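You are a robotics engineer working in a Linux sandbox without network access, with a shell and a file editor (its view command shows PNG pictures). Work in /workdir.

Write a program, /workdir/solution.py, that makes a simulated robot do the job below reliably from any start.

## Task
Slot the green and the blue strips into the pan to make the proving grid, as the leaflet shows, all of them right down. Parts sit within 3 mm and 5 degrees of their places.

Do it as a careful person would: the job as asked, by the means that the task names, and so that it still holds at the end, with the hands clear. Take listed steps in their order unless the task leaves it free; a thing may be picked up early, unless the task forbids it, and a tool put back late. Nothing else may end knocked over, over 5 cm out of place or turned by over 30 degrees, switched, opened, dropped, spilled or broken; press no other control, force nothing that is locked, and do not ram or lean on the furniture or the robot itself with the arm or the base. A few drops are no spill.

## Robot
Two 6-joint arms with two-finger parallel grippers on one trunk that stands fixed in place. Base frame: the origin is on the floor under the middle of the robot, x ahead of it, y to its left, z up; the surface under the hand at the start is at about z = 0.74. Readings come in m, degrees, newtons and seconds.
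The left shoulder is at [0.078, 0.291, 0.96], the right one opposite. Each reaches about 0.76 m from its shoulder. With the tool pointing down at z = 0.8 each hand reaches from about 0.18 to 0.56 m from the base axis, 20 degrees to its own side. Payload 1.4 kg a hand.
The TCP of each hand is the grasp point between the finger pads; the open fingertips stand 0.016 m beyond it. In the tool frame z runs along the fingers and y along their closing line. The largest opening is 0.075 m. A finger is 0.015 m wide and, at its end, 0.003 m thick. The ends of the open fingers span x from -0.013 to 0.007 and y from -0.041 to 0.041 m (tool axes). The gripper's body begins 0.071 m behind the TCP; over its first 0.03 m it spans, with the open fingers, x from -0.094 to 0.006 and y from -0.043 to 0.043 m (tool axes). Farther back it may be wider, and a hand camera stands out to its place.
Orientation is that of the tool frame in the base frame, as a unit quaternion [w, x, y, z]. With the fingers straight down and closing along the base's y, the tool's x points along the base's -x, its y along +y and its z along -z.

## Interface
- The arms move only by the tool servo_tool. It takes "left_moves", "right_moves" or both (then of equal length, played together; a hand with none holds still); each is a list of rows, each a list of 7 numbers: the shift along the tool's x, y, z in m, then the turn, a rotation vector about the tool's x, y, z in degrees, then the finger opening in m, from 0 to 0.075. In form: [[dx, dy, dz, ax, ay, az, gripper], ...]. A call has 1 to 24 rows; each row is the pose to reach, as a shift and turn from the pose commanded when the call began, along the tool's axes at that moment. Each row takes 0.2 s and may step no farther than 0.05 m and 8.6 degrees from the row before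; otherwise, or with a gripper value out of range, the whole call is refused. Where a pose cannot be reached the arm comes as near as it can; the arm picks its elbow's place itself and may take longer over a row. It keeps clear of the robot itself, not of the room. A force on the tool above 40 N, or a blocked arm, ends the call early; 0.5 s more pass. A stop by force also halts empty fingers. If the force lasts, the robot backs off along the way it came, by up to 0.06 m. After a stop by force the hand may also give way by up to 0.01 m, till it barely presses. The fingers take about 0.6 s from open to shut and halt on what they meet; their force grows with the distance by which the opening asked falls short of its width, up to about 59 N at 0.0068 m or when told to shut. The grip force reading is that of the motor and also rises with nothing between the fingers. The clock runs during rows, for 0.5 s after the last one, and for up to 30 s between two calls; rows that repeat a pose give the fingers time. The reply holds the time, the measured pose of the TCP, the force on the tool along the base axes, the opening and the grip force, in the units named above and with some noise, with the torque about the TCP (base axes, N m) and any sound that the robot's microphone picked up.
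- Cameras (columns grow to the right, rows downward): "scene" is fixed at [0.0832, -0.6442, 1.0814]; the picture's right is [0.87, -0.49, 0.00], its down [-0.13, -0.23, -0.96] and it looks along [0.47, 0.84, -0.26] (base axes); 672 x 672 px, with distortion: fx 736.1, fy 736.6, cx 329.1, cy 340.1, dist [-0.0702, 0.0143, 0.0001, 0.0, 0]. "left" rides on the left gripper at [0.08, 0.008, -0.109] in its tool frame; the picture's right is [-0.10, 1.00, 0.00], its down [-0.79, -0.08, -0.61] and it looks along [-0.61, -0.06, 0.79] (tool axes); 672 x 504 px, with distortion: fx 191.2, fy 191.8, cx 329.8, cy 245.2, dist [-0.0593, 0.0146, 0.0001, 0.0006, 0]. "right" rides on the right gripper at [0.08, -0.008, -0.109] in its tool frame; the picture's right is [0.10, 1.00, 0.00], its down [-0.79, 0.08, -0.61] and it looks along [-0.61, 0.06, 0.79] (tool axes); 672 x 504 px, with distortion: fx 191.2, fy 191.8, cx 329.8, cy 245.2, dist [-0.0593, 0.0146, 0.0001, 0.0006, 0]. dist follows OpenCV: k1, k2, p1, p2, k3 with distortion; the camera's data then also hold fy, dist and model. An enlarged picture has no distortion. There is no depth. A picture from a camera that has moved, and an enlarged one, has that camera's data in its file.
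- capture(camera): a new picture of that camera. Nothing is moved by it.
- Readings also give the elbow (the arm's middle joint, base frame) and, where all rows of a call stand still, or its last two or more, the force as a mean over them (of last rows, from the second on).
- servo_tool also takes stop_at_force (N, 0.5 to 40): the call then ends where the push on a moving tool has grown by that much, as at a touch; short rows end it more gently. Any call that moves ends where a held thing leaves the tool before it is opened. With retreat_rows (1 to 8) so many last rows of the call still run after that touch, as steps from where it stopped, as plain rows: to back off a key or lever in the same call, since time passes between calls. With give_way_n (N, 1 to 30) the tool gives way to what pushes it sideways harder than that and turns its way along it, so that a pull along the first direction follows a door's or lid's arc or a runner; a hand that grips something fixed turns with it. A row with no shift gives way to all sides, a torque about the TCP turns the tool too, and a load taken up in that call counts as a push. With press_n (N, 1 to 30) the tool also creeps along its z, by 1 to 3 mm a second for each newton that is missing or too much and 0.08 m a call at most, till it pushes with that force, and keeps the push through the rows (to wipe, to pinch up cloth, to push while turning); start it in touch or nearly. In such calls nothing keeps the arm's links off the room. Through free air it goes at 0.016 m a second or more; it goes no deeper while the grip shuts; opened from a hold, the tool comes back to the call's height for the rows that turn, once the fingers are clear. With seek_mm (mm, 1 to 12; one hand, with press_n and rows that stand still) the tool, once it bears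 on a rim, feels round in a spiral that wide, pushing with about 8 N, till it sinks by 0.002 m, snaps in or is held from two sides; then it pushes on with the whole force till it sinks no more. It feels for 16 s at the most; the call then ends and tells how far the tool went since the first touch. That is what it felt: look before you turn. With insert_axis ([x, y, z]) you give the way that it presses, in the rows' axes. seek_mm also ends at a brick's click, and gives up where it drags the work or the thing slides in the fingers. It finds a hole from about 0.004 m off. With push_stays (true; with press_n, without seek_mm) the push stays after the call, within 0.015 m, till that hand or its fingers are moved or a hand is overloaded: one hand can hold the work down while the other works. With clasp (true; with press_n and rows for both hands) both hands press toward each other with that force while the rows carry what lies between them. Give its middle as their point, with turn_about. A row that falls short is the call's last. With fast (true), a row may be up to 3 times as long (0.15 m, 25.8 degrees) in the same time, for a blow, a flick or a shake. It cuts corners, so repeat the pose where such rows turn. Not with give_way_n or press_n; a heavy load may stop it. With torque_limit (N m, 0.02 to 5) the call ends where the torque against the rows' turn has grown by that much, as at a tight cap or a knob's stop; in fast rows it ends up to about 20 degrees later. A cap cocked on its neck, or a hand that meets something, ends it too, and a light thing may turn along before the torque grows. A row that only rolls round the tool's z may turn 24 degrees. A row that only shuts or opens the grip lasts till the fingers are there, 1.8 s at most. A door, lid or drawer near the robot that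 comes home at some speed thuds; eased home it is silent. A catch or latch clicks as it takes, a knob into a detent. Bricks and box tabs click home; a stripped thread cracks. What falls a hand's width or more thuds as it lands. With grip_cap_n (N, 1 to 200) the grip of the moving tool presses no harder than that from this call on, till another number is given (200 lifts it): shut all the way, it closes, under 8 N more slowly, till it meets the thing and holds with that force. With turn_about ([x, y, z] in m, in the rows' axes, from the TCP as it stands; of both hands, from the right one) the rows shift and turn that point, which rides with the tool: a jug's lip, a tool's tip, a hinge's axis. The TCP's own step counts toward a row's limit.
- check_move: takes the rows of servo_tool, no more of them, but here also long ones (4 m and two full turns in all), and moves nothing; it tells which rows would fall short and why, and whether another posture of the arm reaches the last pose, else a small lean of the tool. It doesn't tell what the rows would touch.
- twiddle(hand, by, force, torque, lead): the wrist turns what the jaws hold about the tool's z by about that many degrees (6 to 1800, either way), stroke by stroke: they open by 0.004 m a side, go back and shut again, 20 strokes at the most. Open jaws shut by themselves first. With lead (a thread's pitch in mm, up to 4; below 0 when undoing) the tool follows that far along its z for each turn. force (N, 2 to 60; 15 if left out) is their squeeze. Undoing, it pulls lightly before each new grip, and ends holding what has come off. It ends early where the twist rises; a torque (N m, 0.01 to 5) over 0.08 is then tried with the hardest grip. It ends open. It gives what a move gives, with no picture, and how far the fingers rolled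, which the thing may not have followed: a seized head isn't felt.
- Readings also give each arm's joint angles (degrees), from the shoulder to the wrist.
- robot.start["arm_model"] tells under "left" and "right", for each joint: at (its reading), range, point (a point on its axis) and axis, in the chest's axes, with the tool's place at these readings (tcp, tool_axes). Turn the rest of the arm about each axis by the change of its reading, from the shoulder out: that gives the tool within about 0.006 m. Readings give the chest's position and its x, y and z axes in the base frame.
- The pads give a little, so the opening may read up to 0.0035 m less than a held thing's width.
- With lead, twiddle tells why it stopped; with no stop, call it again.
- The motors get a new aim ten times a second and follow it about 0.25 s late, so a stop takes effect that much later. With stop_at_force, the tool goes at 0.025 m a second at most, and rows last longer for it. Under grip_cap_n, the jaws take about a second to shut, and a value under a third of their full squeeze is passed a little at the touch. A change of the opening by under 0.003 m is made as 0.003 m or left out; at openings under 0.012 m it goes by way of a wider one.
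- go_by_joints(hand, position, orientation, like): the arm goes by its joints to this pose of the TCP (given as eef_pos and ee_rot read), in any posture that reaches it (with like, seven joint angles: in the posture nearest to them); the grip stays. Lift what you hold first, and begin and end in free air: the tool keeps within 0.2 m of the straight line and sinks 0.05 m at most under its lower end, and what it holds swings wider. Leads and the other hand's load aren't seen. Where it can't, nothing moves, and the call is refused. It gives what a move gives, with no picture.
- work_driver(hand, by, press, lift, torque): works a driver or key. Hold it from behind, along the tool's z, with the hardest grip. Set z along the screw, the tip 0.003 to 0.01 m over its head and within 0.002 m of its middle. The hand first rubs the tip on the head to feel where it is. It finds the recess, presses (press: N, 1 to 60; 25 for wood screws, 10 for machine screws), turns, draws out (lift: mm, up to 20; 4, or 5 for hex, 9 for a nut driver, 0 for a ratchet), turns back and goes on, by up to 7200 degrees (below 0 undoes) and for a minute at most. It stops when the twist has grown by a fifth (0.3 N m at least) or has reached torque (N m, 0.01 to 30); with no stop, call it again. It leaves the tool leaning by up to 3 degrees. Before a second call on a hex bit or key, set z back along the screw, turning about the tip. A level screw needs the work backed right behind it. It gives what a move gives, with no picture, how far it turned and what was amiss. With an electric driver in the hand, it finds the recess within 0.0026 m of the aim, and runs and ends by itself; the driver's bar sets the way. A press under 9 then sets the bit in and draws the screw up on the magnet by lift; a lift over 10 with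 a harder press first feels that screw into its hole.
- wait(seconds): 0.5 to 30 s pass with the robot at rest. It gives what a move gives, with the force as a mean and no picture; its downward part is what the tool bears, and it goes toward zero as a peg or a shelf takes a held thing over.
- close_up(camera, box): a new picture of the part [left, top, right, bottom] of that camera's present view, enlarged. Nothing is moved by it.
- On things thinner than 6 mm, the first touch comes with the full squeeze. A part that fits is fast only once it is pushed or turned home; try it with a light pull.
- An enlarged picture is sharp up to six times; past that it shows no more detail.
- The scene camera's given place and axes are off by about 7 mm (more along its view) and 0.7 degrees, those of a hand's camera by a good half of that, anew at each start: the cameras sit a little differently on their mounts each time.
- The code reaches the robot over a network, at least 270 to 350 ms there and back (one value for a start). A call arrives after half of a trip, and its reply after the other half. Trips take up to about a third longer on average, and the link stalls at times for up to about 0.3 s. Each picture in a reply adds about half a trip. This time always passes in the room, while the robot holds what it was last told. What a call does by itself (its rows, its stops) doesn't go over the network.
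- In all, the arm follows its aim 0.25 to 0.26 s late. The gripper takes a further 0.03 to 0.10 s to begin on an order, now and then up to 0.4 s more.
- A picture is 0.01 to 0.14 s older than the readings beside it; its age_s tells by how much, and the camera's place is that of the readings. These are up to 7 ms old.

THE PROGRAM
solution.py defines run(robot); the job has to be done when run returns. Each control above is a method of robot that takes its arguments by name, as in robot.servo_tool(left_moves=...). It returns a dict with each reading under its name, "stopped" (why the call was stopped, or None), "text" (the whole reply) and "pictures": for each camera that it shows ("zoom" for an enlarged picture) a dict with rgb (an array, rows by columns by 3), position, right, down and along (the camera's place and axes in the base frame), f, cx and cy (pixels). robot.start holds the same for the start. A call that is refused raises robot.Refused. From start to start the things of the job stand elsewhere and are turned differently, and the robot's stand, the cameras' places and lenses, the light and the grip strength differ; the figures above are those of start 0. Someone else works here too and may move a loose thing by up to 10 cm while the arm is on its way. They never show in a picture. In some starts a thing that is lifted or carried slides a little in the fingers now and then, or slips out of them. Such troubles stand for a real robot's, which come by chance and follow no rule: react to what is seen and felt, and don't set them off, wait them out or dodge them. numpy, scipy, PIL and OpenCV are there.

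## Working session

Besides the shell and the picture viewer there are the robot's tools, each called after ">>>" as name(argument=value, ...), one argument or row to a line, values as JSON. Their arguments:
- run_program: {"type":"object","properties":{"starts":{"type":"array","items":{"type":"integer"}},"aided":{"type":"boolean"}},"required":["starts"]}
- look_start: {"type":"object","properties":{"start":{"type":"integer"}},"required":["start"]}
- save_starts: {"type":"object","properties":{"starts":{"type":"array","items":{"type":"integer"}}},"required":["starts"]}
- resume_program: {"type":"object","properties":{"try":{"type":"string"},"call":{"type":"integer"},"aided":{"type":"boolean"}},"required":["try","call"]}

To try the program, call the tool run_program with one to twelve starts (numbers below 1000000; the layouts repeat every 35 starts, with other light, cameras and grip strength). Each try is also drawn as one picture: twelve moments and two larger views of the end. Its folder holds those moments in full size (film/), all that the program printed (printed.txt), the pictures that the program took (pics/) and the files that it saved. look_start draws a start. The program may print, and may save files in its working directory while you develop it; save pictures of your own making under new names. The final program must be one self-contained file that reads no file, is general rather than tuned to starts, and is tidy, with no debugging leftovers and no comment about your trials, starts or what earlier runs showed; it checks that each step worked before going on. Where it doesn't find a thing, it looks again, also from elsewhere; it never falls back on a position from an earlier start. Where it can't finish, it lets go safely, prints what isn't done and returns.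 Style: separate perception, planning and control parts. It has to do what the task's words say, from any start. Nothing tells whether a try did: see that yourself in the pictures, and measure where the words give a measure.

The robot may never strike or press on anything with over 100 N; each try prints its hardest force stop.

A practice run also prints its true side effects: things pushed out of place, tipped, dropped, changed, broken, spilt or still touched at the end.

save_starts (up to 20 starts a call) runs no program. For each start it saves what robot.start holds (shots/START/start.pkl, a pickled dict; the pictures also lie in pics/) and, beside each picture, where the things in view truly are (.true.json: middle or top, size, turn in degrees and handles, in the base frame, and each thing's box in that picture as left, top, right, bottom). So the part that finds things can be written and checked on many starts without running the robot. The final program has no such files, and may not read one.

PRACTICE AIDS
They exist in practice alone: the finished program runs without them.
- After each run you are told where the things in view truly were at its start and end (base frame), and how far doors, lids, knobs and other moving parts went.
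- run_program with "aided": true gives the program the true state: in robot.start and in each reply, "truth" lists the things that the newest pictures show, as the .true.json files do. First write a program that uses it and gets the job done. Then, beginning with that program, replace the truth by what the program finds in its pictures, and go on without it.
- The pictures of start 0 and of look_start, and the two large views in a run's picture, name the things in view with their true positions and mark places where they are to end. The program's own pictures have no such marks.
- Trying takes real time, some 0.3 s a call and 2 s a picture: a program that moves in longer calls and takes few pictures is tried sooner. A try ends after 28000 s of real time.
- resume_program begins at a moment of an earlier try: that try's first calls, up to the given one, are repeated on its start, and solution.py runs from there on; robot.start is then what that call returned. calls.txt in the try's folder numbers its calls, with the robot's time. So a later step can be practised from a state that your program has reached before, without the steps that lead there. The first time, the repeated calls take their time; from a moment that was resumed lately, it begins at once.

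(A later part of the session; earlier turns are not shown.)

```bash
cd /workdir && ls && ls runs | tail -30 && wc -l src/*.py && cat build.sh tr.sh seg.sh
```

```text
build.sh
dev
mos.py
pics
runs
seg.sh
shots
solution.py
src
start0
tab.py
tr.sh
view
006_start15
006_start6
007_start0
007_start15
008_start3
009_start3
010_start0
011_start0
012_start0
012_start3
013_start0
013_start1
014_start0
014_start1
015_start0
015_start2
015_start3
015_start4
015_start5
015_start6
016_start0
016_start10
016_start12
016_start14
016_start16
016_start3
016_start4
016_start7
016_start8
016_start9
   88 src/00_head.py
  110 src/10_parts.py
  222 src/20_view.py
   75 src/30_detect.py
  176 src/35_scene.py
   57 src/40_kin.py
  172 src/45_plan.py
  145 src/50_arm.py
  234 src/70_task.py
 1279 total
#!/bin/bash
cd /workdir
if [ "$1" = final ]; then cat src/*.py > solution.py; else cat src/*.py dev/debug.py "$@" > solution.py; fi
python3 -c "import solution" && wc -l solution.py
#!/bin/bash
for d in "$@"; do for f in runs/$d*/trace.txt; do echo "== $f"; grep -v -e '   fit' -e '^  File' -e '^    ' $f | cut -c1-200; done; done
#!/bin/bash
awk -F'[][]' -v a=$2 -v b=$3 '$2>=a && $2<=b' runs/$1/trace.txt | grep -v -e '^  ' | tr -s ' ' | cut -c1-${4:-170}
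```

```bash
cd /workdir && cat src/00_head.py src/10_parts.py src/20_view.py
```

```text
"""Slot the green and then the blue strips into the pan to make the proving grid."""
import itertools
from typing import NamedTuple

import cv2
import numpy as np
from scipy.optimize import least_squares
from scipy.spatial.transform import Rotation

MM = 1e-3
DEG = np.pi / 180
HANDS = ("left", "right")
TABLE_Z = 0.74


class Trouble(Exception):
    """A step did not work."""


# ======================================================================================
# Geometry: poses are 4 x 4 matrices, twists are (shift, rotation vector)
# ======================================================================================

def rotation(vector):
    return cv2.Rodrigues(np.asarray(vector, float))[0]


def rotation_vector(matrix):
    return Rotation.from_matrix(matrix).as_rotvec()


def frame(axes=np.eye(3), origin=(0, 0, 0)):
    pose = np.eye(4)
    pose[:3, :3], pose[:3, 3] = axes, origin
    return pose


def shift(x=0.0, y=0.0, z=0.0):
    return frame(origin=(x, y, z))


def turn(x=0.0, y=0.0, z=0.0):
    return frame(rotation((x, y, z)))


def inverse(pose):
    return np.linalg.inv(pose)


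def apply(pose, points):
    return np.asarray(points) @ pose[:3, :3].T + pose[:3, 3]


def from_twist(twist):
    return frame(rotation(twist[3:]), twist[:3])


def to_twist(pose):
    return np.r_[pose[:3, 3], rotation_vector(pose[:3, :3])]


def offset(base, pose):
    """The twist that leads from base to pose, in the axes of base."""
    return to_twist(inverse(base) @ pose)


def orthonormal(axes):
    u, _, vt = np.linalg.svd(np.asarray(axes, float))
    return u @ vt


def unit(vectors):
    return vectors / (np.linalg.norm(vectors, axis=-1, keepdims=True) + 1e-12)


def heading(pose):
    return np.arctan2(pose[1, 0], pose[0, 0])


def spread(shift_mm, turn_deg):
    """Standard deviations of a twist; each part is one number or three."""
    return np.r_[np.ones(3) * shift_mm * MM, np.ones(3) * turn_deg * DEG]


def box_corners(low, high):
    return np.array(list(itertools.product(*zip(low, high))), float)


# ======================================================================================
# The parts: origin in the middle of the underside, x along the length, z up
# ======================================================================================

PAN_HALF = np.array([116.7, 95.7]) * MM
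PAN_INNER = np.array([105, 84]) * MM
PAN_RIM = 28 * MM
PAN_FLOOR = 6 * MM
SLOT_FLOOR = 7 * MM
SLOT_DEPTH = 8 * MM
SLOT_HALF = 2.5 * MM
CHAMFER = 1.5 * MM
STRIP_HEIGHT = 40 * MM
STRIP_HALF = 2 * MM
NOTCH_DEPTH = 20 * MM
HALF_LENGTH = {"green": 112.5 * MM, "blue": 91.5 * MM}
SLOTS = {"green": np.array([-42, 0, 42]) * MM, "blue": np.array([-63, -21, 21, 63]) * MM}


class Shape:
    """Sample points on a part's edges, and boxes that stand for its bulk."""

    def __init__(self, edges, boxes, spacing=3 * MM):
        rows = []
        for start, end, face_a, face_b in edges:
            count = max(1, round(np.linalg.norm(end - start) / spacing))
            rows += [(start + (end - start) * (k + 0.5) / count, unit(end - start), face_a, face_b)
                     for k in range(count)]
        self.points, self.tangents, self.face_a, self.face_b = map(np.array, zip(*rows))
        self.boxes = np.sort(np.array(boxes, float), axis=1)
        self.corners = box_corners(self.boxes[:, 0].min(0), self.boxes[:, 1].max(0))


def notched_line(centres, level, root):
    """(x, z) corners of chamfered notches that run from z = level to z = root."""
    lip = level + np.sign(root - level) * CHAMFER
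    flank = [(SLOT_HALF + CHAMFER, level), (SLOT_HALF, lip), (SLOT_HALF, root)]
    return [corner for c in centres
            for corner in [(c - x, z) for x, z in flank] + [(c + x, z) for x, z in flank[::-1]]]


def plate_edges(outline, front, back, with_back=True):
    """Edges of a plate between y = front and y = back with a clockwise (x, z) outline."""
    ring = np.array([(x, 0, z) for x, z in outline])
    across = np.array([0.0, 1, 0])
    normals = np.cross(unit(np.roll(ring, -1, 0) - ring), across)
    edges = []
    for k, (start, end) in enumerate(zip(ring, np.roll(ring, -1, 0))):
        edges.append((start + front * across, end + front * across, normals[k], -across))
        if with_back:
            edges.append((start + back * across, end + back * across, normals[k], across))
        edges.append((start + front * across, start + back * across, normals[k], normals[k - 1]))
    return edges


def teeth(half_length, centres, y_range, z_range):
    """Boxes that fill the room between notches."""
    stops = np.sort(np.r_[-half_length, centres - SLOT_HALF, centres + SLOT_HALF, half_length])
    return [np.array([span, y_range, z_range]).T for span in stops.reshape(-1, 2)]


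def strip_shape(colour):
    half, top, sides = HALF_LENGTH[colour], STRIP_HEIGHT, (-STRIP_HALF, STRIP_HALF)
    if colour == "green":
        notches, cut, solid, bevel = SLOTS["blue"], (NOTCH_DEPTH, top), (0, NOTCH_DEPTH), 2 * MM
        outline = [(-half, top), *notched_line(notches, top, NOTCH_DEPTH), (half, top),
                   (half, bevel), (half - bevel, 0), (bevel - half, 0), (-half, bevel)]
    else:
        notches, cut, solid = SLOTS["green"], (0, NOTCH_DEPTH), (NOTCH_DEPTH, top)
        outline = [(-half, top), (half, top), (half, 0),
                   *notched_line(notches, 0, NOTCH_DEPTH)[::-1], (-half, 0)]
    boxes = teeth(half, notches, sides, cut) + [np.array([(-half, half), sides, solid]).T]
    return Shape(plate_edges(outline, *sides), boxes)


def pan_shape():
    edges, boxes = [], [[(*-PAN_HALF, 0), (*PAN_HALF, PAN_FLOOR)]]
    along, out, up = np.eye(3)
    for side in range(4):
        order = slice(None, None, -1 if side % 2 else 1)
        (half, outer), (span, inner) = PAN_HALF[order], PAN_INNER[order]
        slots, back = SLOTS["green" if side % 2 else "blue"], inner + SLOT_DEPTH
        outline = [(-span, PAN_RIM), *notched_line(slots, PAN_RIM, SLOT_FLOOR), (span, PAN_RIM),
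                   (span, PAN_FLOOR), (-span, PAN_FLOOR)]
        wall = [e for e in plate_edges(outline, inner, back, with_back=False)
                if abs(e[0][0] + e[1][0]) < 1.99 * span and e[2][2] > -0.5]
        wall += [((-span, inner, PAN_FLOOR), (span, inner, PAN_FLOOR), up, -out),
                 ((span, inner, PAN_FLOOR), (span, inner, PAN_RIM), -along, -out),
                 ((-half, outer, PAN_RIM), (half, outer, PAN_RIM), up, out)]
        bulk = teeth(span + SLOT_DEPTH, slots, (inner, back), (0, PAN_RIM))
        bulk.append([(-half, back, 0), (half, outer, PAN_RIM)])
        place = turn(z=side * np.pi / 2)
        edges += [apply(place, np.array(edge)) for edge in wall]
        boxes += [apply(place, box) for box in bulk]
    return Shape(edges, boxes)


SHAPES = {"pan": pan_shape(), "green": strip_shape("green"), "blue": strip_shape("blue")}


class Body:
    """A part of the job and where it is believed to be."""

    def __init__(self, kind, pose):
        self.kind, self.shape, self.pose = kind, SHAPES[kind], pose

    def corners(self):
        return apply(self.pose, self.shape.corners)


# ======================================================================================
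# Perception: pictures, and fitting the parts' edges to them
# ======================================================================================

class View:
    """A picture with its camera. read_pose is what the robot reports, pose the best estimate."""

    def __init__(self, picture):
        axes = np.array([picture["right"], picture["down"], picture["along"]], float).T
        self.read_pose = frame(orthonormal(axes), picture["position"])
        self.pose = self.read_pose.copy()
        self.focal = np.array([picture["f"], picture.get("fy", picture["f"])])
        self.centre = np.array([picture["cx"], picture["cy"]]) - 0.5
        self.distortion = np.asarray(picture.get("dist", np.zeros(5)), float)
        self.light = cv2.GaussianBlur(np.asarray(picture["rgb"], np.float32) ** 2, (0, 0), 0.6)
        self.rgb = np.sqrt(self.light)
        self.size = np.array(self.rgb.shape[1::-1])
        self.hidden = np.zeros(self.rgb.shape[:2], np.uint8)

    def to_pixels(self, local):
        """Pixels of points given in the camera's axes."""
        xy = np.clip(local[..., :2] / np.maximum(local[..., 2:], 1e-3), -6, 6)
        if self.distortion.any():
            k1, k2, p1, p2, _ = self.distortion
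            x, y = xy[..., :1], xy[..., 1:]
            r2 = np.minimum(x * x + y * y, 6)
            xy = xy * (1 + k1 * r2 + k2 * r2 * r2 + 2 * p1 * y + 2 * p2 * x) + r2 * [p2, p1]
        return xy * self.focal + self.centre

    def project(self, points):
        return self.to_pixels(apply(inverse(self.pose), points))

    def shows(self, pixels, border=3):
        """Which pixels lie in the picture and are not covered by the robot."""
        inside = np.all((pixels >= border) & (pixels <= self.size - 1 - border), axis=-1)
        col, row = np.moveaxis(np.clip(np.rint(pixels), 0, self.size - 1).astype(int), -1, 0)
        return inside & (self.hidden[row, col] == 0)

    def colours(self, pixels):
        return np.sqrt(cv2.remap(self.light, pixels.astype(np.float32), None, cv2.INTER_LINEAR,
                                 borderMode=cv2.BORDER_REPLICATE))

    def hide(self, points):
        """Mark the picture as covered where the convex hull of the points lies."""
        local = apply(inverse(self.pose), points)
        local = local[local[:, 2] > 0.01]
        if len(local) > 2:
            cv2.fillConvexPoly(self.hidden, cv2.convexHull(self.to_pixels(local).astype(np.int32)), 1)


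def tint(rgb, colour):
    """How much the colours are those of a green or blue strip, from 0 to 1."""
    r, g, b = np.moveaxis(rgb + 8.0, -1, 0)
    if colour == "green":
        return np.clip((np.log(g / np.maximum(r, b)) - 0.10) / 0.16, 0, 1)
    return np.clip((np.minimum(np.log(b / r), 2.5 * np.log(b / g)) - 0.22) / 0.25, 0, 1)


def any_tint(rgb):
    return np.maximum(tint(rgb, "green"), tint(rgb, "blue"))


def warmth(rgb):
    """High on the wooden top, low on the metal pan."""
    return np.log((rgb[..., 0] + 8.0) / (rgb[..., 2] + 8.0))


def obstructed(eye, points, bodies, skin=0.25 * MM):
    """Which points are hidden from the eye by one of the bodies."""
    hidden = np.zeros(len(points), bool)
    for body in bodies:
        to_body = inverse(body.pose)
        origin = apply(to_body, eye)
        reciprocal = (1 / (apply(to_body, points) - origin + 1e-12)).T[:, :, None]
        near = (body.shape.boxes[:, 0] + skin - origin).T[:, None] * reciprocal
        far = (body.shape.boxes[:, 1] - skin - origin).T[:, None] * reciprocal
        enter, leave = np.minimum(near, far).max(0), np.maximum(near, far).min(0)
        hidden |= ((enter < leave) & (enter < 1) & (leave > 0)).any(1)
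    return hidden


class EdgeMatch:
    """The picture edges found within reach (pixels) of a body's visible edges."""

    CANDIDATES = 5

    def __init__(self, view, body, scene, reach):
        self.view, self.body = view, body
        shape, eye = body.shape, view.pose[:3, 3]
        to_camera = inverse(view.pose) @ body.pose
        sight = unit(apply(inverse(body.pose), eye) - shape.points)
        squareness = np.array([(face * sight).sum(1) for face in (shape.face_a, shape.face_b)])
        sees_a, sees_b = squareness > 0
        pixels = view.to_pixels(apply(to_camera, shape.points))
        keep = np.flatnonzero((squareness.max(0) > 0.1) & view.shows(pixels)
                              & (np.abs((shape.tangents * sight).sum(1)) < 0.97))
        if body.kind == "pan":
            keep = keep[any_tint(view.colours(pixels[None]))[0, keep] < 0.9]
        keep = keep[~obstructed(eye, apply(body.pose, shape.points[keep]), scene)]
        self.points, self.pixels = shape.points[keep], pixels[keep]
        self.outline = (sees_a != sees_b)[keep]

        def seen(directions):
            return view.to_pixels(apply(to_camera, self.points + 1e-4 * directions[keep])) - self.pixels

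        tangents = unit(seen(shape.tangents))
        self.normals = tangents[:, ::-1] * [1, -1]
        outward = seen(shape.face_a * (sees_a != sees_b)[:, None] + shape.face_b)
        self.normals[(self.normals * outward).sum(1) < 0] *= -1
        self.found = self.merit = np.zeros((len(keep), self.CANDIDATES))
        if len(keep):
            self._search(tangents, reach)

    def _search(self, tangents, reach):
        steps = np.arange(-reach - 3, reach + 4.0)
        line = self.pixels[:, None] + steps[:, None] * self.normals[:, None]
        light = np.mean([self.view.colours(line + k * tangents[:, None]) ** 2 for k in (-1.5, 0, 1.5)], 0)
        slope = np.linalg.norm(light[:, 3:-1] - light[:, 1:-3], axis=2)
        before, here, after = slope[:, :-2], slope[:, 1:-1], slope[:, 2:]
        profile = np.sqrt(light)
        contrast = np.linalg.norm(profile[:, 4:-2] - profile[:, 2:-4], axis=2) / 2
        merit = np.clip((contrast - 3) / (contrast + 10), 0, 1) * ((here >= before) & (here > after))
        inner, outer = profile[:, 1:-5], profile[:, 5:-1]
        if self.body.kind == "pan":
            on_rim = np.isclose(np.abs(self.points[:, :2]), PAN_HALF).any(1)[:, None]
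            warming = warmth(outer) - warmth(inner)
            merit *= (1 - any_tint(inner)) * np.where(
                on_rim, np.clip(warming / 0.15, 0.15, 1).clip(any_tint(outer)),
                np.clip(1.5 - np.abs(warming) / 0.18, 0.15, 1) * (1 - any_tint(outer)))
        else:
            beyond = tint(outer, self.body.kind)
            merit *= tint(inner, self.body.kind) * np.where(self.outline[:, None], 1 - 0.6 * beyond, beyond)
        place = steps[3:-3] + np.clip(0.5 * (before - after) / np.minimum(before - 2 * here + after, -1e-6), -1, 1)
        best = np.argsort(-merit, axis=1)[:, :self.CANDIDATES]
        self.found, self.merit = np.take_along_axis(place, best, 1), np.take_along_axis(merit, best, 1)

    def misses(self, blur):
        """For each sample, the distance to its likeliest picture edge and the weight of that edge."""
        moved = ((self.view.project(apply(self.body.pose, self.points)) - self.pixels) * self.normals).sum(1)
        miss = self.found - moved[:, None]
        weight = self.merit * np.exp(-0.5 * (miss / blur) ** 2)
        pick = np.arange(len(miss)), weight.argmax(1)
        return miss[pick], weight[pick]

    def gradients(self):
        """How the samples move along their normals with a twist of the camera and of the body."""
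        to_camera = inverse(self.view.pose) @ self.body.pose
        local = apply(to_camera, self.points)
        nudged = self.view.to_pixels(local[:, None] + 1e-5 * np.eye(3)) - self.view.to_pixels(local)[:, None]
        in_camera = (nudged * self.normals[:, None]).sum(2) / 1e-5
        in_body = in_camera @ to_camera[:3, :3]
        return (-np.hstack([in_camera, np.cross(local, in_camera)]),
                np.hstack([in_body, np.cross(self.points, in_body)]))

    def hits(self):
        miss, weight = self.misses(1.5)
        return (np.abs(miss) < 1.2) & (weight > 0.04)


class Fit:
    """Moves views and bodies until the bodies' edges lie on the pictures' edges.

    priors maps each thing that may move to the pose at which it is expected and the spread about that.
    """

    def __init__(self, views, bodies, scene, priors, reach):
        reach = np.clip(reach, 5, 40)
        for reach in [round(reach * 0.6 ** k) for k in range(6) if reach * 0.6 ** k > 4] + [3]:
            matches = [EdgeMatch(view, body, scene, reach) for view in views for body in bodies]
            self.matches = [match for match in matches if len(match.points)]
            for share in (0.6, 0.5, 0.4, 0.3, 0.22):
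                self._step(priors, max(reach * share, 0.8))
        if any(np.abs(offset(expected, thing.pose) / sigma).max() > 5 for thing, (expected, sigma) in priors.items()):
            self.matches = []
        self.poses = {thing: thing.pose for thing in priors}
        self.samples = sum(len(match.points) for match in self.matches)
        self.support = sum(match.hits().sum() for match in self.matches) / (self.samples + 10)
        self.score = sum(np.sqrt(match.misses(0.8)[1]).sum() for match in self.matches) / (self.samples + 100)

    def _step(self, priors, blur):
        free = list(priors)
        normal, pull = np.zeros((len(free), 6, len(free), 6)), np.zeros((len(free), 6))
        for i, (thing, (expected, sigma)) in enumerate(priors.items()):
            normal[i, :, i], pull[i] = np.diag(sigma ** -2), -offset(expected, thing.pose) / sigma ** 2
        for match in self.matches:
            miss, weight = match.misses(blur)
            weight = weight / (1 + blur ** 2)
            blocks = [(free.index(thing), block)
                      for thing, block in zip((match.view, match.body), match.gradients()) if thing in priors]
            for i, first in blocks:
                pull[i] += first.T @ (weight * miss)
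                for j, second in blocks:
                    normal[i, :, j] += (first.T * weight) @ second
        steps = np.linalg.solve(normal.reshape(pull.size, -1), pull.ravel()).reshape(-1, 6)
        for thing, step in zip(free, steps):
            thing.pose = thing.pose @ from_twist(step)


def best_fit(views, bodies, scene, trials, enough=0.86):
    """The best fit out of trials (start poses, priors, reach). The more have been made, the less support is enough."""
    best = None
    for count, (start, priors, reach) in enumerate(trials):
        for thing, (expected, _) in priors.items():
            thing.pose = start.get(thing, expected)
        fit = Fit(views, bodies, scene, priors, reach)
        if best is None or fit.score > 1.03 * best.score:
            best = fit
        if best.support > enough - min(0.02 * count, 0.16):
            break
    for thing, pose in best.poses.items():
        thing.pose = pose
    return best


def scattered(thing, sigma, count, views, target):
    """Trials that begin at a thing's present pose and around it; target is the body that the views look at."""
    reach = max(view.focal[0] / np.linalg.norm(view.pose[:3, 3] - target.pose[:3, 3]) for view in views) * 1.5 * (
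        sigma[:3].max() + sigma[3:].max() * (0.1 + np.linalg.norm(thing.pose[:3, 3] - target.pose[:3, 3]) / 2))
    noise = np.random.default_rng(count).normal(size=(count, 6)) * (np.arange(count) > 0)[:, None]
    return [({thing: thing.pose @ from_twist(row * sigma)}, {thing: (thing.pose, sigma)}, reach) for row in noise]
```

```bash
cd /workdir && cat src/30_detect.py src/35_scene.py
```

```text
# ======================================================================================
# Perception: finding things without a guess
# ======================================================================================

WORK_AREA = np.array([[0.14, -0.42], [0.78, 0.48]])
FINGERTIP = np.array([5.5, 1.5, 16]) * MM


def plan_picture(view, height, cell):
    """The work area at a height as seen from above: colours, and which cells the view shows."""
    x, y = np.meshgrid(*(np.arange(low, high, cell) for low, high in WORK_AREA.T))
    pixels = view.project(np.dstack([x, y, np.full_like(x, height)]))
    return view.colours(pixels), view.shows(pixels)


def pan_guesses(view, cell=3 * MM):
    """Poses at which a pan-sized grey patch is surrounded by wood, the best first."""
    rgb, shown = plan_picture(view, TABLE_Z + PAN_RIM, cell)
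    if shown.mean() < 0.05:
        return []
    greyness = np.clip((np.percentile(warmth(rgb)[shown], 65) - warmth(rgb)) / 0.15 - 1.2, -1, 1)
    evidence = (greyness * shown * (1 - any_tint(rgb))).astype(np.float32)
    around = np.dstack(np.meshgrid(*[np.arange(-60, 61) * cell] * 2))
    ranked = []
    for yaw in np.arange(0, 180, 3) * DEG:
        beyond = (np.abs(around @ turn(z=yaw)[:2, :2]) - PAN_HALF).max(2)
        kernel = np.select([beyond < -0.02, beyond < 0, beyond < 0.02], [0.3, 1, -1])
        _, score, _, place = cv2.minMaxLoc(cv2.filter2D(evidence, -1, kernel, borderType=cv2.BORDER_CONSTANT))
        ranked.append((score, shift(*(WORK_AREA[0] + np.array(place) * cell), TABLE_Z) @ turn(z=yaw)))
    guesses = []
    for _, pose in sorted(ranked, key=lambda entry: -entry[0]):
        if all(abs(np.sin(heading(pose) - heading(other))) > 0.12 for other in guesses):
            guesses.append(pose)
    return guesses[:3] + [guesses[0] @ turn(z=np.pi / 2)]


def strip_guesses(view, colour, cell=1 * MM):
    """Upright poses at which a streak of the colour is as long as a strip."""
    middle = TABLE_Z + 0.6 * STRIP_HEIGHT
    rgb, shown = plan_picture(view, middle, cell)
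    mask = cv2.morphologyEx(((tint(rgb, colour) > 0.5) & shown).astype(np.uint8), cv2.MORPH_CLOSE, np.ones((3, 3)))
    guesses = []
    for contour in cv2.findContours(mask, cv2.RETR_EXTERNAL, cv2.CHAIN_APPROX_SIMPLE)[0]:
        centre, sides, angle = cv2.minAreaRect(contour)
        if abs(max(sides) * cell / (2 * HALF_LENGTH[colour]) - 1.05) < 0.2 and min(sides) * cell < 0.05:
            yaw = (angle + 90 * (sides[0] < sides[1])) * DEG
            guesses.append(shift(*(WORK_AREA[0] + np.array(centre) * cell), middle - STRIP_HEIGHT / 2) @ turn(z=yaw))
    return guesses


def camera_mount(views, nominal, opening):
    """The camera's pose on the tool, from where the fingertips show in views with varied backgrounds."""
    view, brightest = views[0], np.max([v.rgb.max(2) for v in views], axis=0)
    tips = np.array([(FINGERTIP + [0, opening / 2, 0]) * [1, side, 1] for side in (-1, 1)])

    def pixels(points):
        return view.to_pixels(apply(inverse(nominal), points))

    dark = brightest < 0.65 * np.percentile(brightest, 3) + 0.35 * np.median(brightest)
    dark = cv2.morphologyEx(dark.astype(np.uint8), cv2.MORPH_OPEN, np.ones((3, 3)))
    count, labels, stats, _ = cv2.connectedComponentsWithStats(dark)
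    if count < 3:
        return None
    fingers = sorted(1 + np.argsort(stats[1:, cv2.CC_STAT_AREA])[-2:], key=lambda k: stats[k, cv2.CC_STAT_LEFT])
    seen = []
    for label, tip in zip(fingers, tips):
        blob = np.argwhere(labels == label)[:, ::-1]
        reach = blob @ unit(pixels(tip) - pixels(tip - [0, 0, 0.016]))
        seen.append(blob[reach > reach.max() - 1.5].mean(0))
    result = least_squares(lambda error: (pixels(tips + error * MM) - seen).ravel(), np.zeros(3))
    if np.abs(result.fun).max() > 0.012 * view.focal[0] or np.abs(result.x).max() > 14:
        return None
    return shift(*-result.x * MM) @ nominal


# ======================================================================================
# Perception: keeping track of the pan, the strips and the hands
# ======================================================================================

ANYWHERE_ON_TABLE = spread([300, 300, 1e-3], [1e-3, 1e-3, 300])
RAW_CAMERA = spread(12, 3)
KNOWN_CAMERA = spread(3, 0.6)
IN_HAND = [(spread([1.5, 0.7, 1.5], [0.7, 1, 0.5]), 3), (spread([4, 1.5, 4], [1.5, 3, 1]), 8),
           (spread([12, 1.5, 7], [1.5, 8, 1]), 24)]
GOOD_SUPPORT = {"pan": 0.6, "green": 0.45, "blue": 0.4}


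class Strip(Body):
    """A strip: in a slot, in a hand (holder, and its pose in the tool), or loose."""

    def __init__(self, colour, pose):
        super().__init__(colour, pose)
        self.slot = self.holder = self.in_tool = None


class Sighting(NamedTuple):
    """The pan as a hand saw it: the arm's readings, and the camera's pose in the pan's frame."""
    arm: object
    angles: np.ndarray
    read_pose: np.ndarray
    camera: np.ndarray


class Scene:
    """What is known of the pan and the strips, kept up to date from the hands' cameras."""

    def __init__(self, robot, arms):
        self.robot, self.arms = robot, arms
        self.lenses = {arm: View(robot.start["pictures"][arm.hand]) for arm in arms}
        self.pan, self.strips = None, []

    def bodies(self):
        return [self.pan] + self.strips

    def seated(self):
        return [strip for strip in self.strips if strip.slot is not None]

    def loose(self, colour=None):
        return [s for s in self.strips if s.slot is None and s.holder is None and colour in (None, s.kind)]

    def held(self):
        return next((strip for strip in self.strips if strip.holder), None)

    def empty_slots(self, colour):
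        return sorted(set(range(len(SLOTS[colour]))) - {s.slot for s in self.strips if s.kind == colour})

    def follow_hand(self):
        strip = self.held()
        if strip:
            strip.pose = strip.holder.pose() @ strip.in_tool

    def picture(self, arm, focus=None):
        """A new view from a hand, enlarged on the focus points if there are any."""
        lens = self.lenses[arm]
        lens.pose = arm.pose() @ arm.mount
        if focus is None:
            view = View(self.robot.capture(camera=arm.hand)["pictures"][arm.hand])
        else:
            pixels = np.clip(lens.project(focus), 14, lens.size - 14)
            box = np.r_[pixels.min(0) - 14, pixels.max(0) + 14].astype(int).tolist()
            view = View(self.robot.close_up(camera=arm.hand, box=box)["pictures"]["zoom"])
        view.pose = lens.pose
        for other in self.arms:
            for hull in gripper_hulls(other.pose(), other.opening(), (1 if other is arm else 4) * MM):
                view.hide(hull)
        return view

    def find_pan(self, view, doubt):
        """The pose at which a view shows the pan, or None. The view's pose is fitted along with it."""
        guesses = pan_guesses(view)
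        if not guesses:
            return None
        pan = Body("pan", guesses[0])
        trials = [({}, {view: (view.pose, doubt), pan: (guess @ shift(x * MM, y * MM), ANYWHERE_ON_TABLE)},
                   0.08 * view.focal[0]) for x, y in [(0, 0), (8, 8), (-8, -8), (8, -8), (-8, 8)] for guess in guesses]
        fit = best_fit([view], [pan], [pan], trials, 1)
        if fit.support < GOOD_SUPPORT["pan"] or fit.samples < 300:
            return None
        reverse = self.pan is not None and pan.pose[:3, 0] @ self.pan.pose[:3, 0] < 0
        return pan.pose @ turn(z=np.pi * reverse)

    def sight_pan(self, arm, *others, tolerance=0.018):
        """A placed view of the pan and other parts. If the pan has moved, that is noted and None returned."""
        view = self.picture(arm, np.vstack([body.corners() for body in (self.pan, *others)]))
        trials = [trial for scale, count in [(1, 4), (2.5, 14)]
                  for trial in scattered(view, scale * KNOWN_CAMERA, count, [view], self.pan)]
        if best_fit([view], [self.pan], self.bodies(), trials).support < GOOD_SUPPORT["pan"]:
            view = self.picture(arm)
            pose = self.find_pan(view, 2 * KNOWN_CAMERA)
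            if pose is None:
                raise Trouble(f"the {arm.hand} hand does not see the pan")
            view.pose = self.pan.pose @ inverse(pose) @ view.pose
        apparent = arm.modelled_pose() @ arm.mount @ inverse(view.pose) @ self.pan.pose
        apparent = shift(*apparent[:2, 3], TABLE_Z) @ turn(z=heading(apparent))
        if np.abs(apply(apparent, self.pan.shape.corners) - self.pan.corners()).max() < tolerance:
            arm.seen_at(view.pose @ inverse(arm.mount))
            return view
        for strip in self.seated():
            strip.pose = seat(apparent, strip.kind, strip.slot)
        self.pan.pose = apparent
        for hand in self.arms:
            hand.fixes.clear()
        return None

    def sight_strip(self, arm, strip):
        """Find out how a hand stands to a loose strip below it; true if the strip is there."""
        group = [other for other in self.loose() if np.linalg.norm(other.pose[:3, 3] - strip.pose[:3, 3]) < 0.08]
        view = self.picture(arm, np.vstack([body.corners() for body in group]))
        view.pose = arm.modelled_pose() @ arm.mount
        play = {other: (other.pose, spread([1.5, 1.5, 1], [1, 0.3, 0.5])) for other in group}
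        trials = [(start, priors | play, reach)
                  for start, priors, reach in scattered(view, KNOWN_CAMERA, 16, [view], strip)]
        best_fit([view], group, self.bodies(), trials)
        if not self.measure(strip, [view], IN_HAND[:1]):
            return False
        arm.seen_at(view.pose @ inverse(arm.mount))
        return True

    def measure(self, strip, views, doubts):
        """Fit a strip to placed views, searching ever wider; true if it was found."""
        before = strip.pose
        trials = [trial for sigma, count in doubts for trial in scattered(strip, sigma, count, views, strip)]
        found = best_fit(views, [strip], self.bodies(), trials, 0.82).support > GOOD_SUPPORT[strip.kind]
        if not found:
            strip.pose = before
        elif strip.holder:
            strip.in_tool = inverse(strip.holder.pose()) @ strip.pose
        return found

    def find_strips(self, views):
        """Add the upright strips that placed views show and that are not known yet."""
        sigma = spread([20, 4, 2], [1, 0.5, 3])
        for view, colour in itertools.product(views, HALF_LENGTH):
            fresh = [Strip(colour, pose) for pose in strip_guesses(view, colour) if not self.is_taken(pose)]
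            for strip in fresh:
                trials = [({strip: strip.pose @ shift(x * MM)}, {strip: (strip.pose, sigma)}, 0.03 * view.focal[0])
                          for x in (0, -12, 12, -30, 30, -42, 42)]
                fit = best_fit(views, [strip], self.bodies() + fresh, trials, 1)
                if fit.support > GOOD_SUPPORT[colour] and not self.is_taken(strip.pose):
                    self.strips.append(strip)

    def is_taken(self, pose):
        return any(np.all(np.abs(offset(strip.pose, pose)[:2]) < (0.12, 0.018)) for strip in self.strips)


def calibrate(sightings, pan):
    """Fit the arms' joint errors and the pan's place to sightings of it; true if they agree."""
    arms = list(dict.fromkeys(sighting.arm for sighting in sightings))
    scale = np.r_[np.tile(np.array([0.7, 2, 2, 2, 1.5, 1.5, 0.4, 0.4, 0.4]) * DEG, len(arms)), 0.05, 0.05, 0.2]

    def unpack(values):
        values = values * scale
        errors = {arm: values[9 * k:9 * k + 6] for k, arm in enumerate(arms)}
        mounts = {arm: turn(*values[9 * k + 6:9 * k + 9]) @ arm.mount for k, arm in enumerate(arms)}
        return errors, mounts, pan.pose @ shift(*values[-3:-1]) @ turn(z=values[-1])

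    def misfit(values):
        errors, mounts, pan_pose = unpack(values)
        return np.concatenate([values] + [
            offset(arm.correction(angles, errors[arm]) @ read @ mounts[arm], pan_pose @ camera) / spread(1.5, 0.3)
            for arm, angles, read, camera in sightings])

    result = least_squares(misfit, np.zeros(len(scale)))
    if np.abs(result.fun[len(scale):]).max() > 5:
        return False
    errors, mounts, pan.pose = unpack(result.x)
    for arm in arms:
        arm.joint_error, arm.mount = errors[arm], mounts[arm]
    return True
```

```bash
cd /workdir && cat src/40_kin.py src/45_plan.py src/50_arm.py
```

```text
# ======================================================================================
# Planning: arm kinematics
# ======================================================================================

JOINTS = [0, 1, 3, 4, 5, 6]


class Kinematics:
    """An arm's nominal chain, in the base frame and in radians."""

    def __init__(self, start, hand):
        model = start["arm_model"][hand]
        chest = frame(orthonormal(np.transpose(start["chest axes"])), start["chest position"])
        self.rest = np.array(model["at"])[JOINTS] * DEG
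        self.limits = np.array(model["range"])[JOINTS].T * DEG
        self.pivots = apply(chest, np.array(model["point"])[JOINTS])
        self.axes = unit(np.array(model["axis"])[JOINTS]) @ chest[:3, :3].T
        self.tool = chest @ frame(orthonormal(np.transpose(model["tool_axes"])), model["tcp"])

    def chain(self, angles):
        """The tool's pose and the joints' pivots and axes."""
        link, pivots, axes = np.eye(4), [], []
        for pivot, axis, angle in zip(self.pivots, self.axes, angles - self.rest):
            pivots.append(apply(link, pivot))
            axes.append(link[:3, :3] @ axis)
            spin = rotation(axis * angle)
            link = link @ frame(spin, pivot - spin @ pivot)
        return link @ self.tool, np.array(pivots), np.array(axes)

    def pose(self, angles):
        return self.chain(angles)[0]

    def solve(self, goal, angles=None):
        """Joint angles for a tool pose with the elbow up, or None. The joints' limits are not applied."""
        if angles is None:
            ahead = [p[:2] - self.pivots[0, :2] for p in (self.pivots[3], goal[:3, 3])]
            swing = np.diff([np.arctan2(y, x) for x, y in ahead])[0] * np.sign(self.axes[0, 2])
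            angles = np.r_[self.rest[0] + swing, np.array([30, 85, 60, 90, 0]) * DEG]
        for _ in range(30):
            pose, pivots, axes = self.chain(angles)
            error = np.r_[goal[:3, 3] - pose[:3, 3], 0.2 * rotation_vector(goal[:3, :3] @ pose[:3, :3].T)]
            if np.abs(error).max() < 1e-5:
                return angles
            jacobian = np.vstack([np.cross(axes, pose[:3, 3] - pivots).T, 0.2 * axes.T])
            step = jacobian.T @ np.linalg.solve(jacobian @ jacobian.T + 2e-5 * np.eye(6), error)
            angles = angles + step * min(1, 0.5 / np.abs(step).max())
        return None

    def slack(self, angles):
        """How far the angles keep from the joints' limits and from a stretched elbow."""
        if angles is None:
            return -np.pi
        shoulder, elbow, wrist = self.chain(angles)[1][1:4]
        bend = np.arccos(np.clip(unit(elbow - shoulder) @ unit(wrist - elbow), -1, 1))
        return min((angles - self.limits[0]).min(), (self.limits[1] - angles).min(), (bend - 15 * DEG) / 2)


# ======================================================================================
# Planning: grasps, moving the pan within reach, and a post for the watching hand
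# ======================================================================================

GRIP_DEPTH = 6 * MM
GRIP_PLACE = {"green": 0.0, "blue": -23.5 * MM}
TILTS = np.array([10, 15, 20, 25, 30]) * DEG
ENTRY = {"green": PAN_RIM - SLOT_FLOOR, "blue": STRIP_HEIGHT}
CARRY_HEIGHT = 70 * MM
SEATED = 1.6 * MM
LEAST_SLACK = 8 * DEG
EASY_SLACK = 15 * DEG
NEAREST_PAN = 0.34


def hand_pose(x, y, z, yaw=0.0, tilt=0.0):
    """Fingers down and closing across the direction yaw; with tilt they point out along that direction."""
    return shift(x, y, z) @ turn(z=yaw) @ turn(y=np.pi - tilt)


def grasp(colour, tilt):
    """The tool in the frame of a strip: on a green tooth, or where the fingers will stand in a cell."""
    return hand_pose(GRIP_PLACE[colour], 0, STRIP_HEIGHT - GRIP_DEPTH, tilt=tilt)


def facing(pose, arm):
    """A symmetric part's pose with its x pointing away from the arm's shoulder."""
    away = pose[:2, 3] - arm.kinematics.pivots[0, :2]
    return pose if pose[:2, 0] @ away > 0 else pose @ turn(z=np.pi)


def seat(pan_pose, colour, slot):
    """Where a strip sits when it is right down."""
    across = turn(z=np.pi / 2 * (colour == "blue"))
    return pan_pose @ across @ shift(0, SLOTS[colour][slot], SLOT_FLOOR)


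class Stage(NamedTuple):
    """A point on a strip's way in, low end first. Lengths are in mm from its seat, forces in N."""
    low_end: float
    high_end: float
    short: float = 0.0
    lean: float = 0.0
    press: float = 0.0

    def pose(self, colour, end):
        slope = (self.high_end - self.low_end) * MM / (2 * HALF_LENGTH[colour])
        return shift(-end * self.short * MM, 0, (self.low_end + self.high_end) / 2 * MM) @ turn(y=end * slope)


def way_in(colour):
    """Where a strip is lined up, and its steps from there: stages, and the heights that its ends must be under.

    The low end goes into its slot a little short and is slid up to the wall; only then does the other end fit.
    """
    top, short = ENTRY[colour] / MM, {"green": 2, "blue": 3.5}[colour]
    into_notches = [([Stage(24, 34, short, press=1.2)], (32, 42))] * (colour == "blue")
    return Stage(top + 3, top + 13, short), into_notches + [
        ([Stage(16, 26, short, press=1.2)], (19, 34)),
        ([Stage(14, 25, -0.5, 1.2, 1), Stage(14, 16, -0.5, 1.2, 1.2)], (19, 19)),
        ([Stage(0, 0, press=5)], (SEATED / MM, SEATED / MM))]


def best_grasp(arm, colour, places):
    """The grasp with which the arm handles a strip best at and above all places, and its slack."""
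    best = None
    for tilt in TILTS:
        hold = grasp(colour, tilt)
        slack = arm.slack(*(shift(z=z) @ facing(place, arm) @ hold for place in places for z in (0, CARRY_HEIGHT)))
        if best is None or slack > best[1]:
            best = hold, slack
        if slack > EASY_SLACK:
            break
    return best


def pan_slack(pan_pose, workers):
    """The least slack with which the arms serve the outer slots of their colours."""
    return min(best_grasp(arm, colour, [seat(pan_pose, colour, slot)])[1]
               for colour, arm in workers.items() for slot in (0, -1))


def pan_clearance(pan_pose, bodies):
    """The gap, seen from above, between the pan and other parts."""
    gaps = [(np.abs(apply(inverse(pan_pose) @ body.pose, body.shape.points)[:, :2]) - PAN_HALF).max(1).min()
            for body in bodies]
    return min(gaps, default=1.0)


def plan_haul(pan_pose, arms, workers, obstacles):
    """The pull on the inside of a wall that best brings the slots within reach: arm, opening, start, end."""
    options = []
    room = min(pan_clearance(pan_pose, obstacles) - 4 * MM, 15 * MM)
    for wall in range(4):
        square = pan_pose @ turn(z=wall * np.pi / 2)
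        if square[0, 0] < -0.5:
            continue
        hook = square @ shift(16 * MM - PAN_INNER[wall % 2], 0, PAN_FLOOR + FINGERTIP[2] + 6 * MM)
        opening = WIDE_OPEN if wall % 2 else 0.036
        for veer, length in itertools.product(np.array([0, -12, 12]) * DEG, np.arange(0.02, 0.29, 0.02)):
            way = -(square @ turn(z=veer))[:3, 0]
            track = [shift(*way * length * k / 4) @ pan_pose for k in range(1, 5)]
            if (track[-1][0, 3] < min(NEAREST_PAN, pan_pose[0, 3] - 0.01)
                    or min(pan_clearance(pose, obstacles) for pose in track) < room):
                continue
            slack = np.clip(pan_slack(track[-1], workers), 0, EASY_SLACK)
            astray = np.hypot(track[-1][0, 3] - NEAREST_PAN, track[-1][1, 3])
            options.append((slack - 0.2 * astray - 0.15 * length - 0.02 * abs(veer), hook, way * (length + 10 * MM), opening))
    for _, hook, pull, opening in sorted(options, key=lambda option: -option[0]):
        for tilt, arm in itertools.product(np.array([0, 8, 16, 24]) * DEG, arms):
            start, end = hook @ hand_pose(0, 0, 0, tilt=tilt), shift(*pull) @ hook @ hand_pose(0, 0, 0)
            if arm.slack(shift(z=CARRY_HEIGHT) @ start, start, end) > 4 * DEG:
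                return arm, opening, start, end
    return None


def gripper_hulls(tool, opening, margin):
    """Point sets whose convex hulls cover a gripper."""
    hulls = [box_corners((-0.094, -0.043, -0.071), (0.002, 0.043, -0.101)),
             box_corners((-0.075, -0.031, -0.101), (-0.013, 0.031, -0.2))]
    for side in (-1, 1):
        rings = [box_corners((back - margin, side * (opening / 2 - margin), z + margin),
                             (front + margin, side * (opening / 2 + thickness + margin), z))
                 for z, back, front, thickness in FINGER_SECTIONS]
        hulls += [np.vstack(pair) for pair in zip(rings, rings[1:])]
    return [apply(tool, hull) for hull in hulls]


def arm_spheres(arm, goal):
    """Centres and radii of spheres that cover an arm from the elbow on."""
    tool, pivots, _ = arm.kinematics.chain(arm.kinematics.solve(goal))
    hand = apply(tool, [(0, 0, 0), (-0.02, 0, -0.04), (-0.044, 0, -0.085), (-0.044, 0, -0.16), (0.08, 0, -0.109)])
    return (np.vstack([hand, pivots[4], np.linspace(pivots[2], pivots[3], 5)]),
            np.array([0.02, 0.04, 0.07, 0.05, 0.03] + [0.05] * 6))


def arm_gap(first, second):
    return (np.linalg.norm(first[0][:, None] - second[0], axis=2) - first[1][:, None] - second[1]).min()


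def plan_post(watcher, lens, worker, pan, colour, slots):
    """A pose from which the watcher's camera sees the pan and a strip's face while keeping off the worker."""
    seats = [facing(seat(pan.pose, colour, slot), worker) for slot in (min(slots), max(slots))]
    tools = [place @ best_grasp(worker, colour, [place])[0] for place in seats]
    busy = [arm_spheres(worker, shift(z=z) @ tool) for tool in tools for z in (0, CARRY_HEIGHT)]
    busy += [(apply(shift(z=CARRY_HEIGHT) @ place, SHAPES[colour].corners), np.zeros(8)) for place in seats]
    points = SHAPES[colour].points
    ends = [points[side * points[:, 0] > 0.6 * HALF_LENGTH[colour]] for side in (-1, 1)]
    above, best = shift(z=ENTRY[colour]), (0, None)
    for x, aside, yaw, tilt in itertools.product(np.arange(0.26, 0.47, 0.05), np.arange(0.12, 0.33, 0.04),
                                                 (0, 25, 50), (10, 25)):
        post = hand_pose(x, pan.pose[1, 3] + watcher.side * aside, TABLE_Z + 0.14,
                         -watcher.side * yaw * DEG, tilt * DEG)
        if abs(post[1, 3]) > 0.3 or watcher.slack(post) < 5 * DEG:
            continue
        spheres = arm_spheres(watcher, post)
        if min(arm_gap(spheres, other) for other in busy) < 0.035:
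            continue
        lens.pose, scores = post @ watcher.mount, []
        for place, tool in zip(seats, tools):
            lens.hidden[:] = 0
            for hull in gripper_hulls(post, 0, 4 * MM) + gripper_hulls(above @ tool, 0, 4 * MM):
                lens.hide(hull)
            shown = [lens.shows(lens.project(apply(pose, part))).mean() for pose, part in
                     [(above @ place, ends[0]), (above @ place, ends[1]), (pan.pose, pan.shape.points)]]
            sight = lens.pose[:3, 3] - place[:3, 3]
            scores.append(np.prod(np.add(shown, 0.1)) * min(abs(unit(sight) @ place[:3, 1]), 0.6)
                          / np.linalg.norm(sight))
        best = max(best, (min(scores), post), key=lambda entry: entry[0])
    return best[1]


# ======================================================================================
# Control
# ======================================================================================

WIDE_OPEN = 0.075
DEAD_BAND = np.array([0.4, 1.1, -1.1, 0.9, 0.6, 0.6]) * DEG
STIFFNESS = np.array([80, 80, 80, 10, 10, 10])
FINGER_SECTIONS = np.array([(16, -2, 6, 3), (0, -13, 7, 7), (-30, -40, 5, 17), (-71, -94, 2, 28)]) * MM


class Arm:
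    """Moves one hand. Goals are true poses: what the cameras tell of the readings' errors is allowed for."""

    def __init__(self, robot, hand):
        self.robot, self.hand, self.side = robot, hand, 1 if hand == "left" else -1
        self.kinematics = Kinematics(robot.start, hand)
        self.reading = robot.start
        self.command = self.read_pose()
        self.grip = WIDE_OPEN
        self.read_mount = inverse(self.command) @ View(robot.start["pictures"][hand]).read_pose
        self.mount = self.read_mount
        self.joint_error = np.zeros(6)
        self.fixes = []
        self.settled = False
        self.settles = 0

    def read_pose(self):
        axes = Rotation.from_quat(np.roll(self.reading[f"{self.hand}_ee_rot"], -1)).as_matrix()
        return frame(axes, self.reading[f"{self.hand}_eef_pos"])

    def angles(self):
        return np.array(self.reading[f"{self.hand}_joint angles"])[JOINTS] * DEG

    def opening(self):
        return self.reading[f"{self.hand}_opening"]

    def holds_something(self):
        return self.grip == 0 and self.opening() > 1.5 * MM

    def correction(self, angles, joint_error):
        return self.kinematics.pose(angles + joint_error) @ inverse(self.kinematics.pose(angles))

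    def residue(self, angles, at_rest):
        """What the latest picture from a like posture showed beyond the joint errors."""
        for seen_angles, residue, settled in reversed(self.fixes):
            if np.abs(seen_angles - angles).max() < 30 * DEG and (settled or not at_rest):
                return residue
        return np.eye(4)

    def modelled_pose(self):
        return self.correction(self.angles(), self.joint_error) @ self.read_pose()

    def pose(self):
        return self.modelled_pose() @ self.residue(self.angles(), at_rest=False)

    def seen_at(self, pose):
        """Take in where a picture shows the tool to be."""
        self.fixes.append((self.angles(), inverse(self.modelled_pose()) @ pose, self.settled))

    def angles_for(self, goal):
        angles = self.kinematics.solve(goal)
        if angles is not None:
            angles = self.kinematics.solve(goal @ inverse(self.residue(angles, at_rest=True)), angles)
        return None if angles is None else angles - self.joint_error

    def slack(self, *goals):
        return min(self.kinematics.slack(self.angles_for(goal)) for goal in goals)

    def command_for(self, goal):
        angles = self.angles_for(goal)
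        if angles is None:
            raise Trouble(f"the {self.hand} hand cannot reach {goal[:3, 3].round(3)}")
        return self.kinematics.pose(angles)

    def bearing(self, goal, force, point):
        """The goal moved on by as much as the soft joints give way when the tool exerts a force at a point."""
        angles = self.angles()
        _, pivots, axes = self.kinematics.chain(angles)
        return self.correction(angles, np.cross(axes, point - pivots) @ force / STIFFNESS) @ goal

    def play(self, commands):
        """Send rows; a stop by force or by a lost load raises Trouble."""
        for first in range(0, len(commands), 24):
            batch = commands[first:first + 24]
            rows = [[*(offset(self.command, pose) / np.repeat([1, DEG], 3)).tolist(), self.grip] for pose in batch]
            self.reading = self.robot.servo_tool(**{f"{self.hand}_moves": rows})
            self.command, self.settled = batch[-1], False
            if self.reading["stopped"]:
                self.command, self.settles = self.read_pose(), 0
                raise Trouble(f"the {self.hand} hand was stopped: {self.reading['stopped']}")

    @staticmethod
    def line(start, end, step, least=1):
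        """Rows from start to end that keep within a step (m) and a like turn."""
        twist = offset(start, end)
        length = max(np.linalg.norm(twist[:3]), 0.25 * np.linalg.norm(twist[3:]))
        count = max(least, int(np.ceil(length / step)))
        return [start @ from_twist(twist * k / count) for k in range(1, count + 1)]

    def jiggled(self, commands, strengths):
        """The rows with each joint rocked across its friction, so that it follows small changes."""
        angles = self.angles()
        back = inverse(self.kinematics.pose(angles))
        return [pose @ back @ self.kinematics.pose(angles + DEAD_BAND * strength * (-1) ** k)
                for k, (pose, strength) in enumerate(zip(commands, strengths))] + [commands[-1]]

    def move(self, *goals, step=0.025):
        stops = [self.command] + [self.command_for(goal) for goal in goals]
        self.play([pose for start, end in zip(stops, stops[1:]) for pose in self.line(start, end, step)])

    def rise(self, height):
        self.play(self.line(self.command, shift(z=height) @ self.read_pose(), 0.012))

    def settle(self, goal):
        """Come to rest exactly at a goal in free air, by a jiggle that dies away."""
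        target = self.command_for(goal)
        if len(self.line(self.command, target, 0.005)) > 1:
            self.move(goal, step=0.015)
        self.play(self.jiggled([target] * 19, np.linspace(1.8, 0.4, 19)))
        self.settles += 1
        self.command = target @ from_twist(offset(target, self.read_pose()) / min(self.settles, 4))
        self.settled = True

    def ease(self, *goals, strength=1.2, step=1.5 * MM):
        """Move slowly and with a steady jiggle, as one works a part into its seat."""
        stops = [self.command] + [self.command_for(goal) for goal in goals]
        commands = [pose for start, end in zip(stops, stops[1:]) for pose in self.line(start, end, step, 2)]
        strengths = [strength] * len(commands) + [0.8 * strength, 0.5 * strength]
        self.play(self.jiggled(commands + commands[-1:] * 2, strengths))

        if opening != self.grip:
            self.grip = opening
            self.play([self.command] * 4)

    def haul(self, start, end):
        """Follow a line against a load; the command leads by as much as the soft joints give way."""
        lead = np.zeros(6)
        for goal in self.line(start, end, 0.008) + [end] * 5:
            target = self.command_for(goal)
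            self.play(self.line(self.command, target @ from_twist(lead), 0.008))
            lead = np.clip(lead + 0.6 * offset(self.read_pose(), target), -spread(80, 20), spread(80, 20))
        self.play(self.line(self.command, self.read_pose(), 0.008))
```

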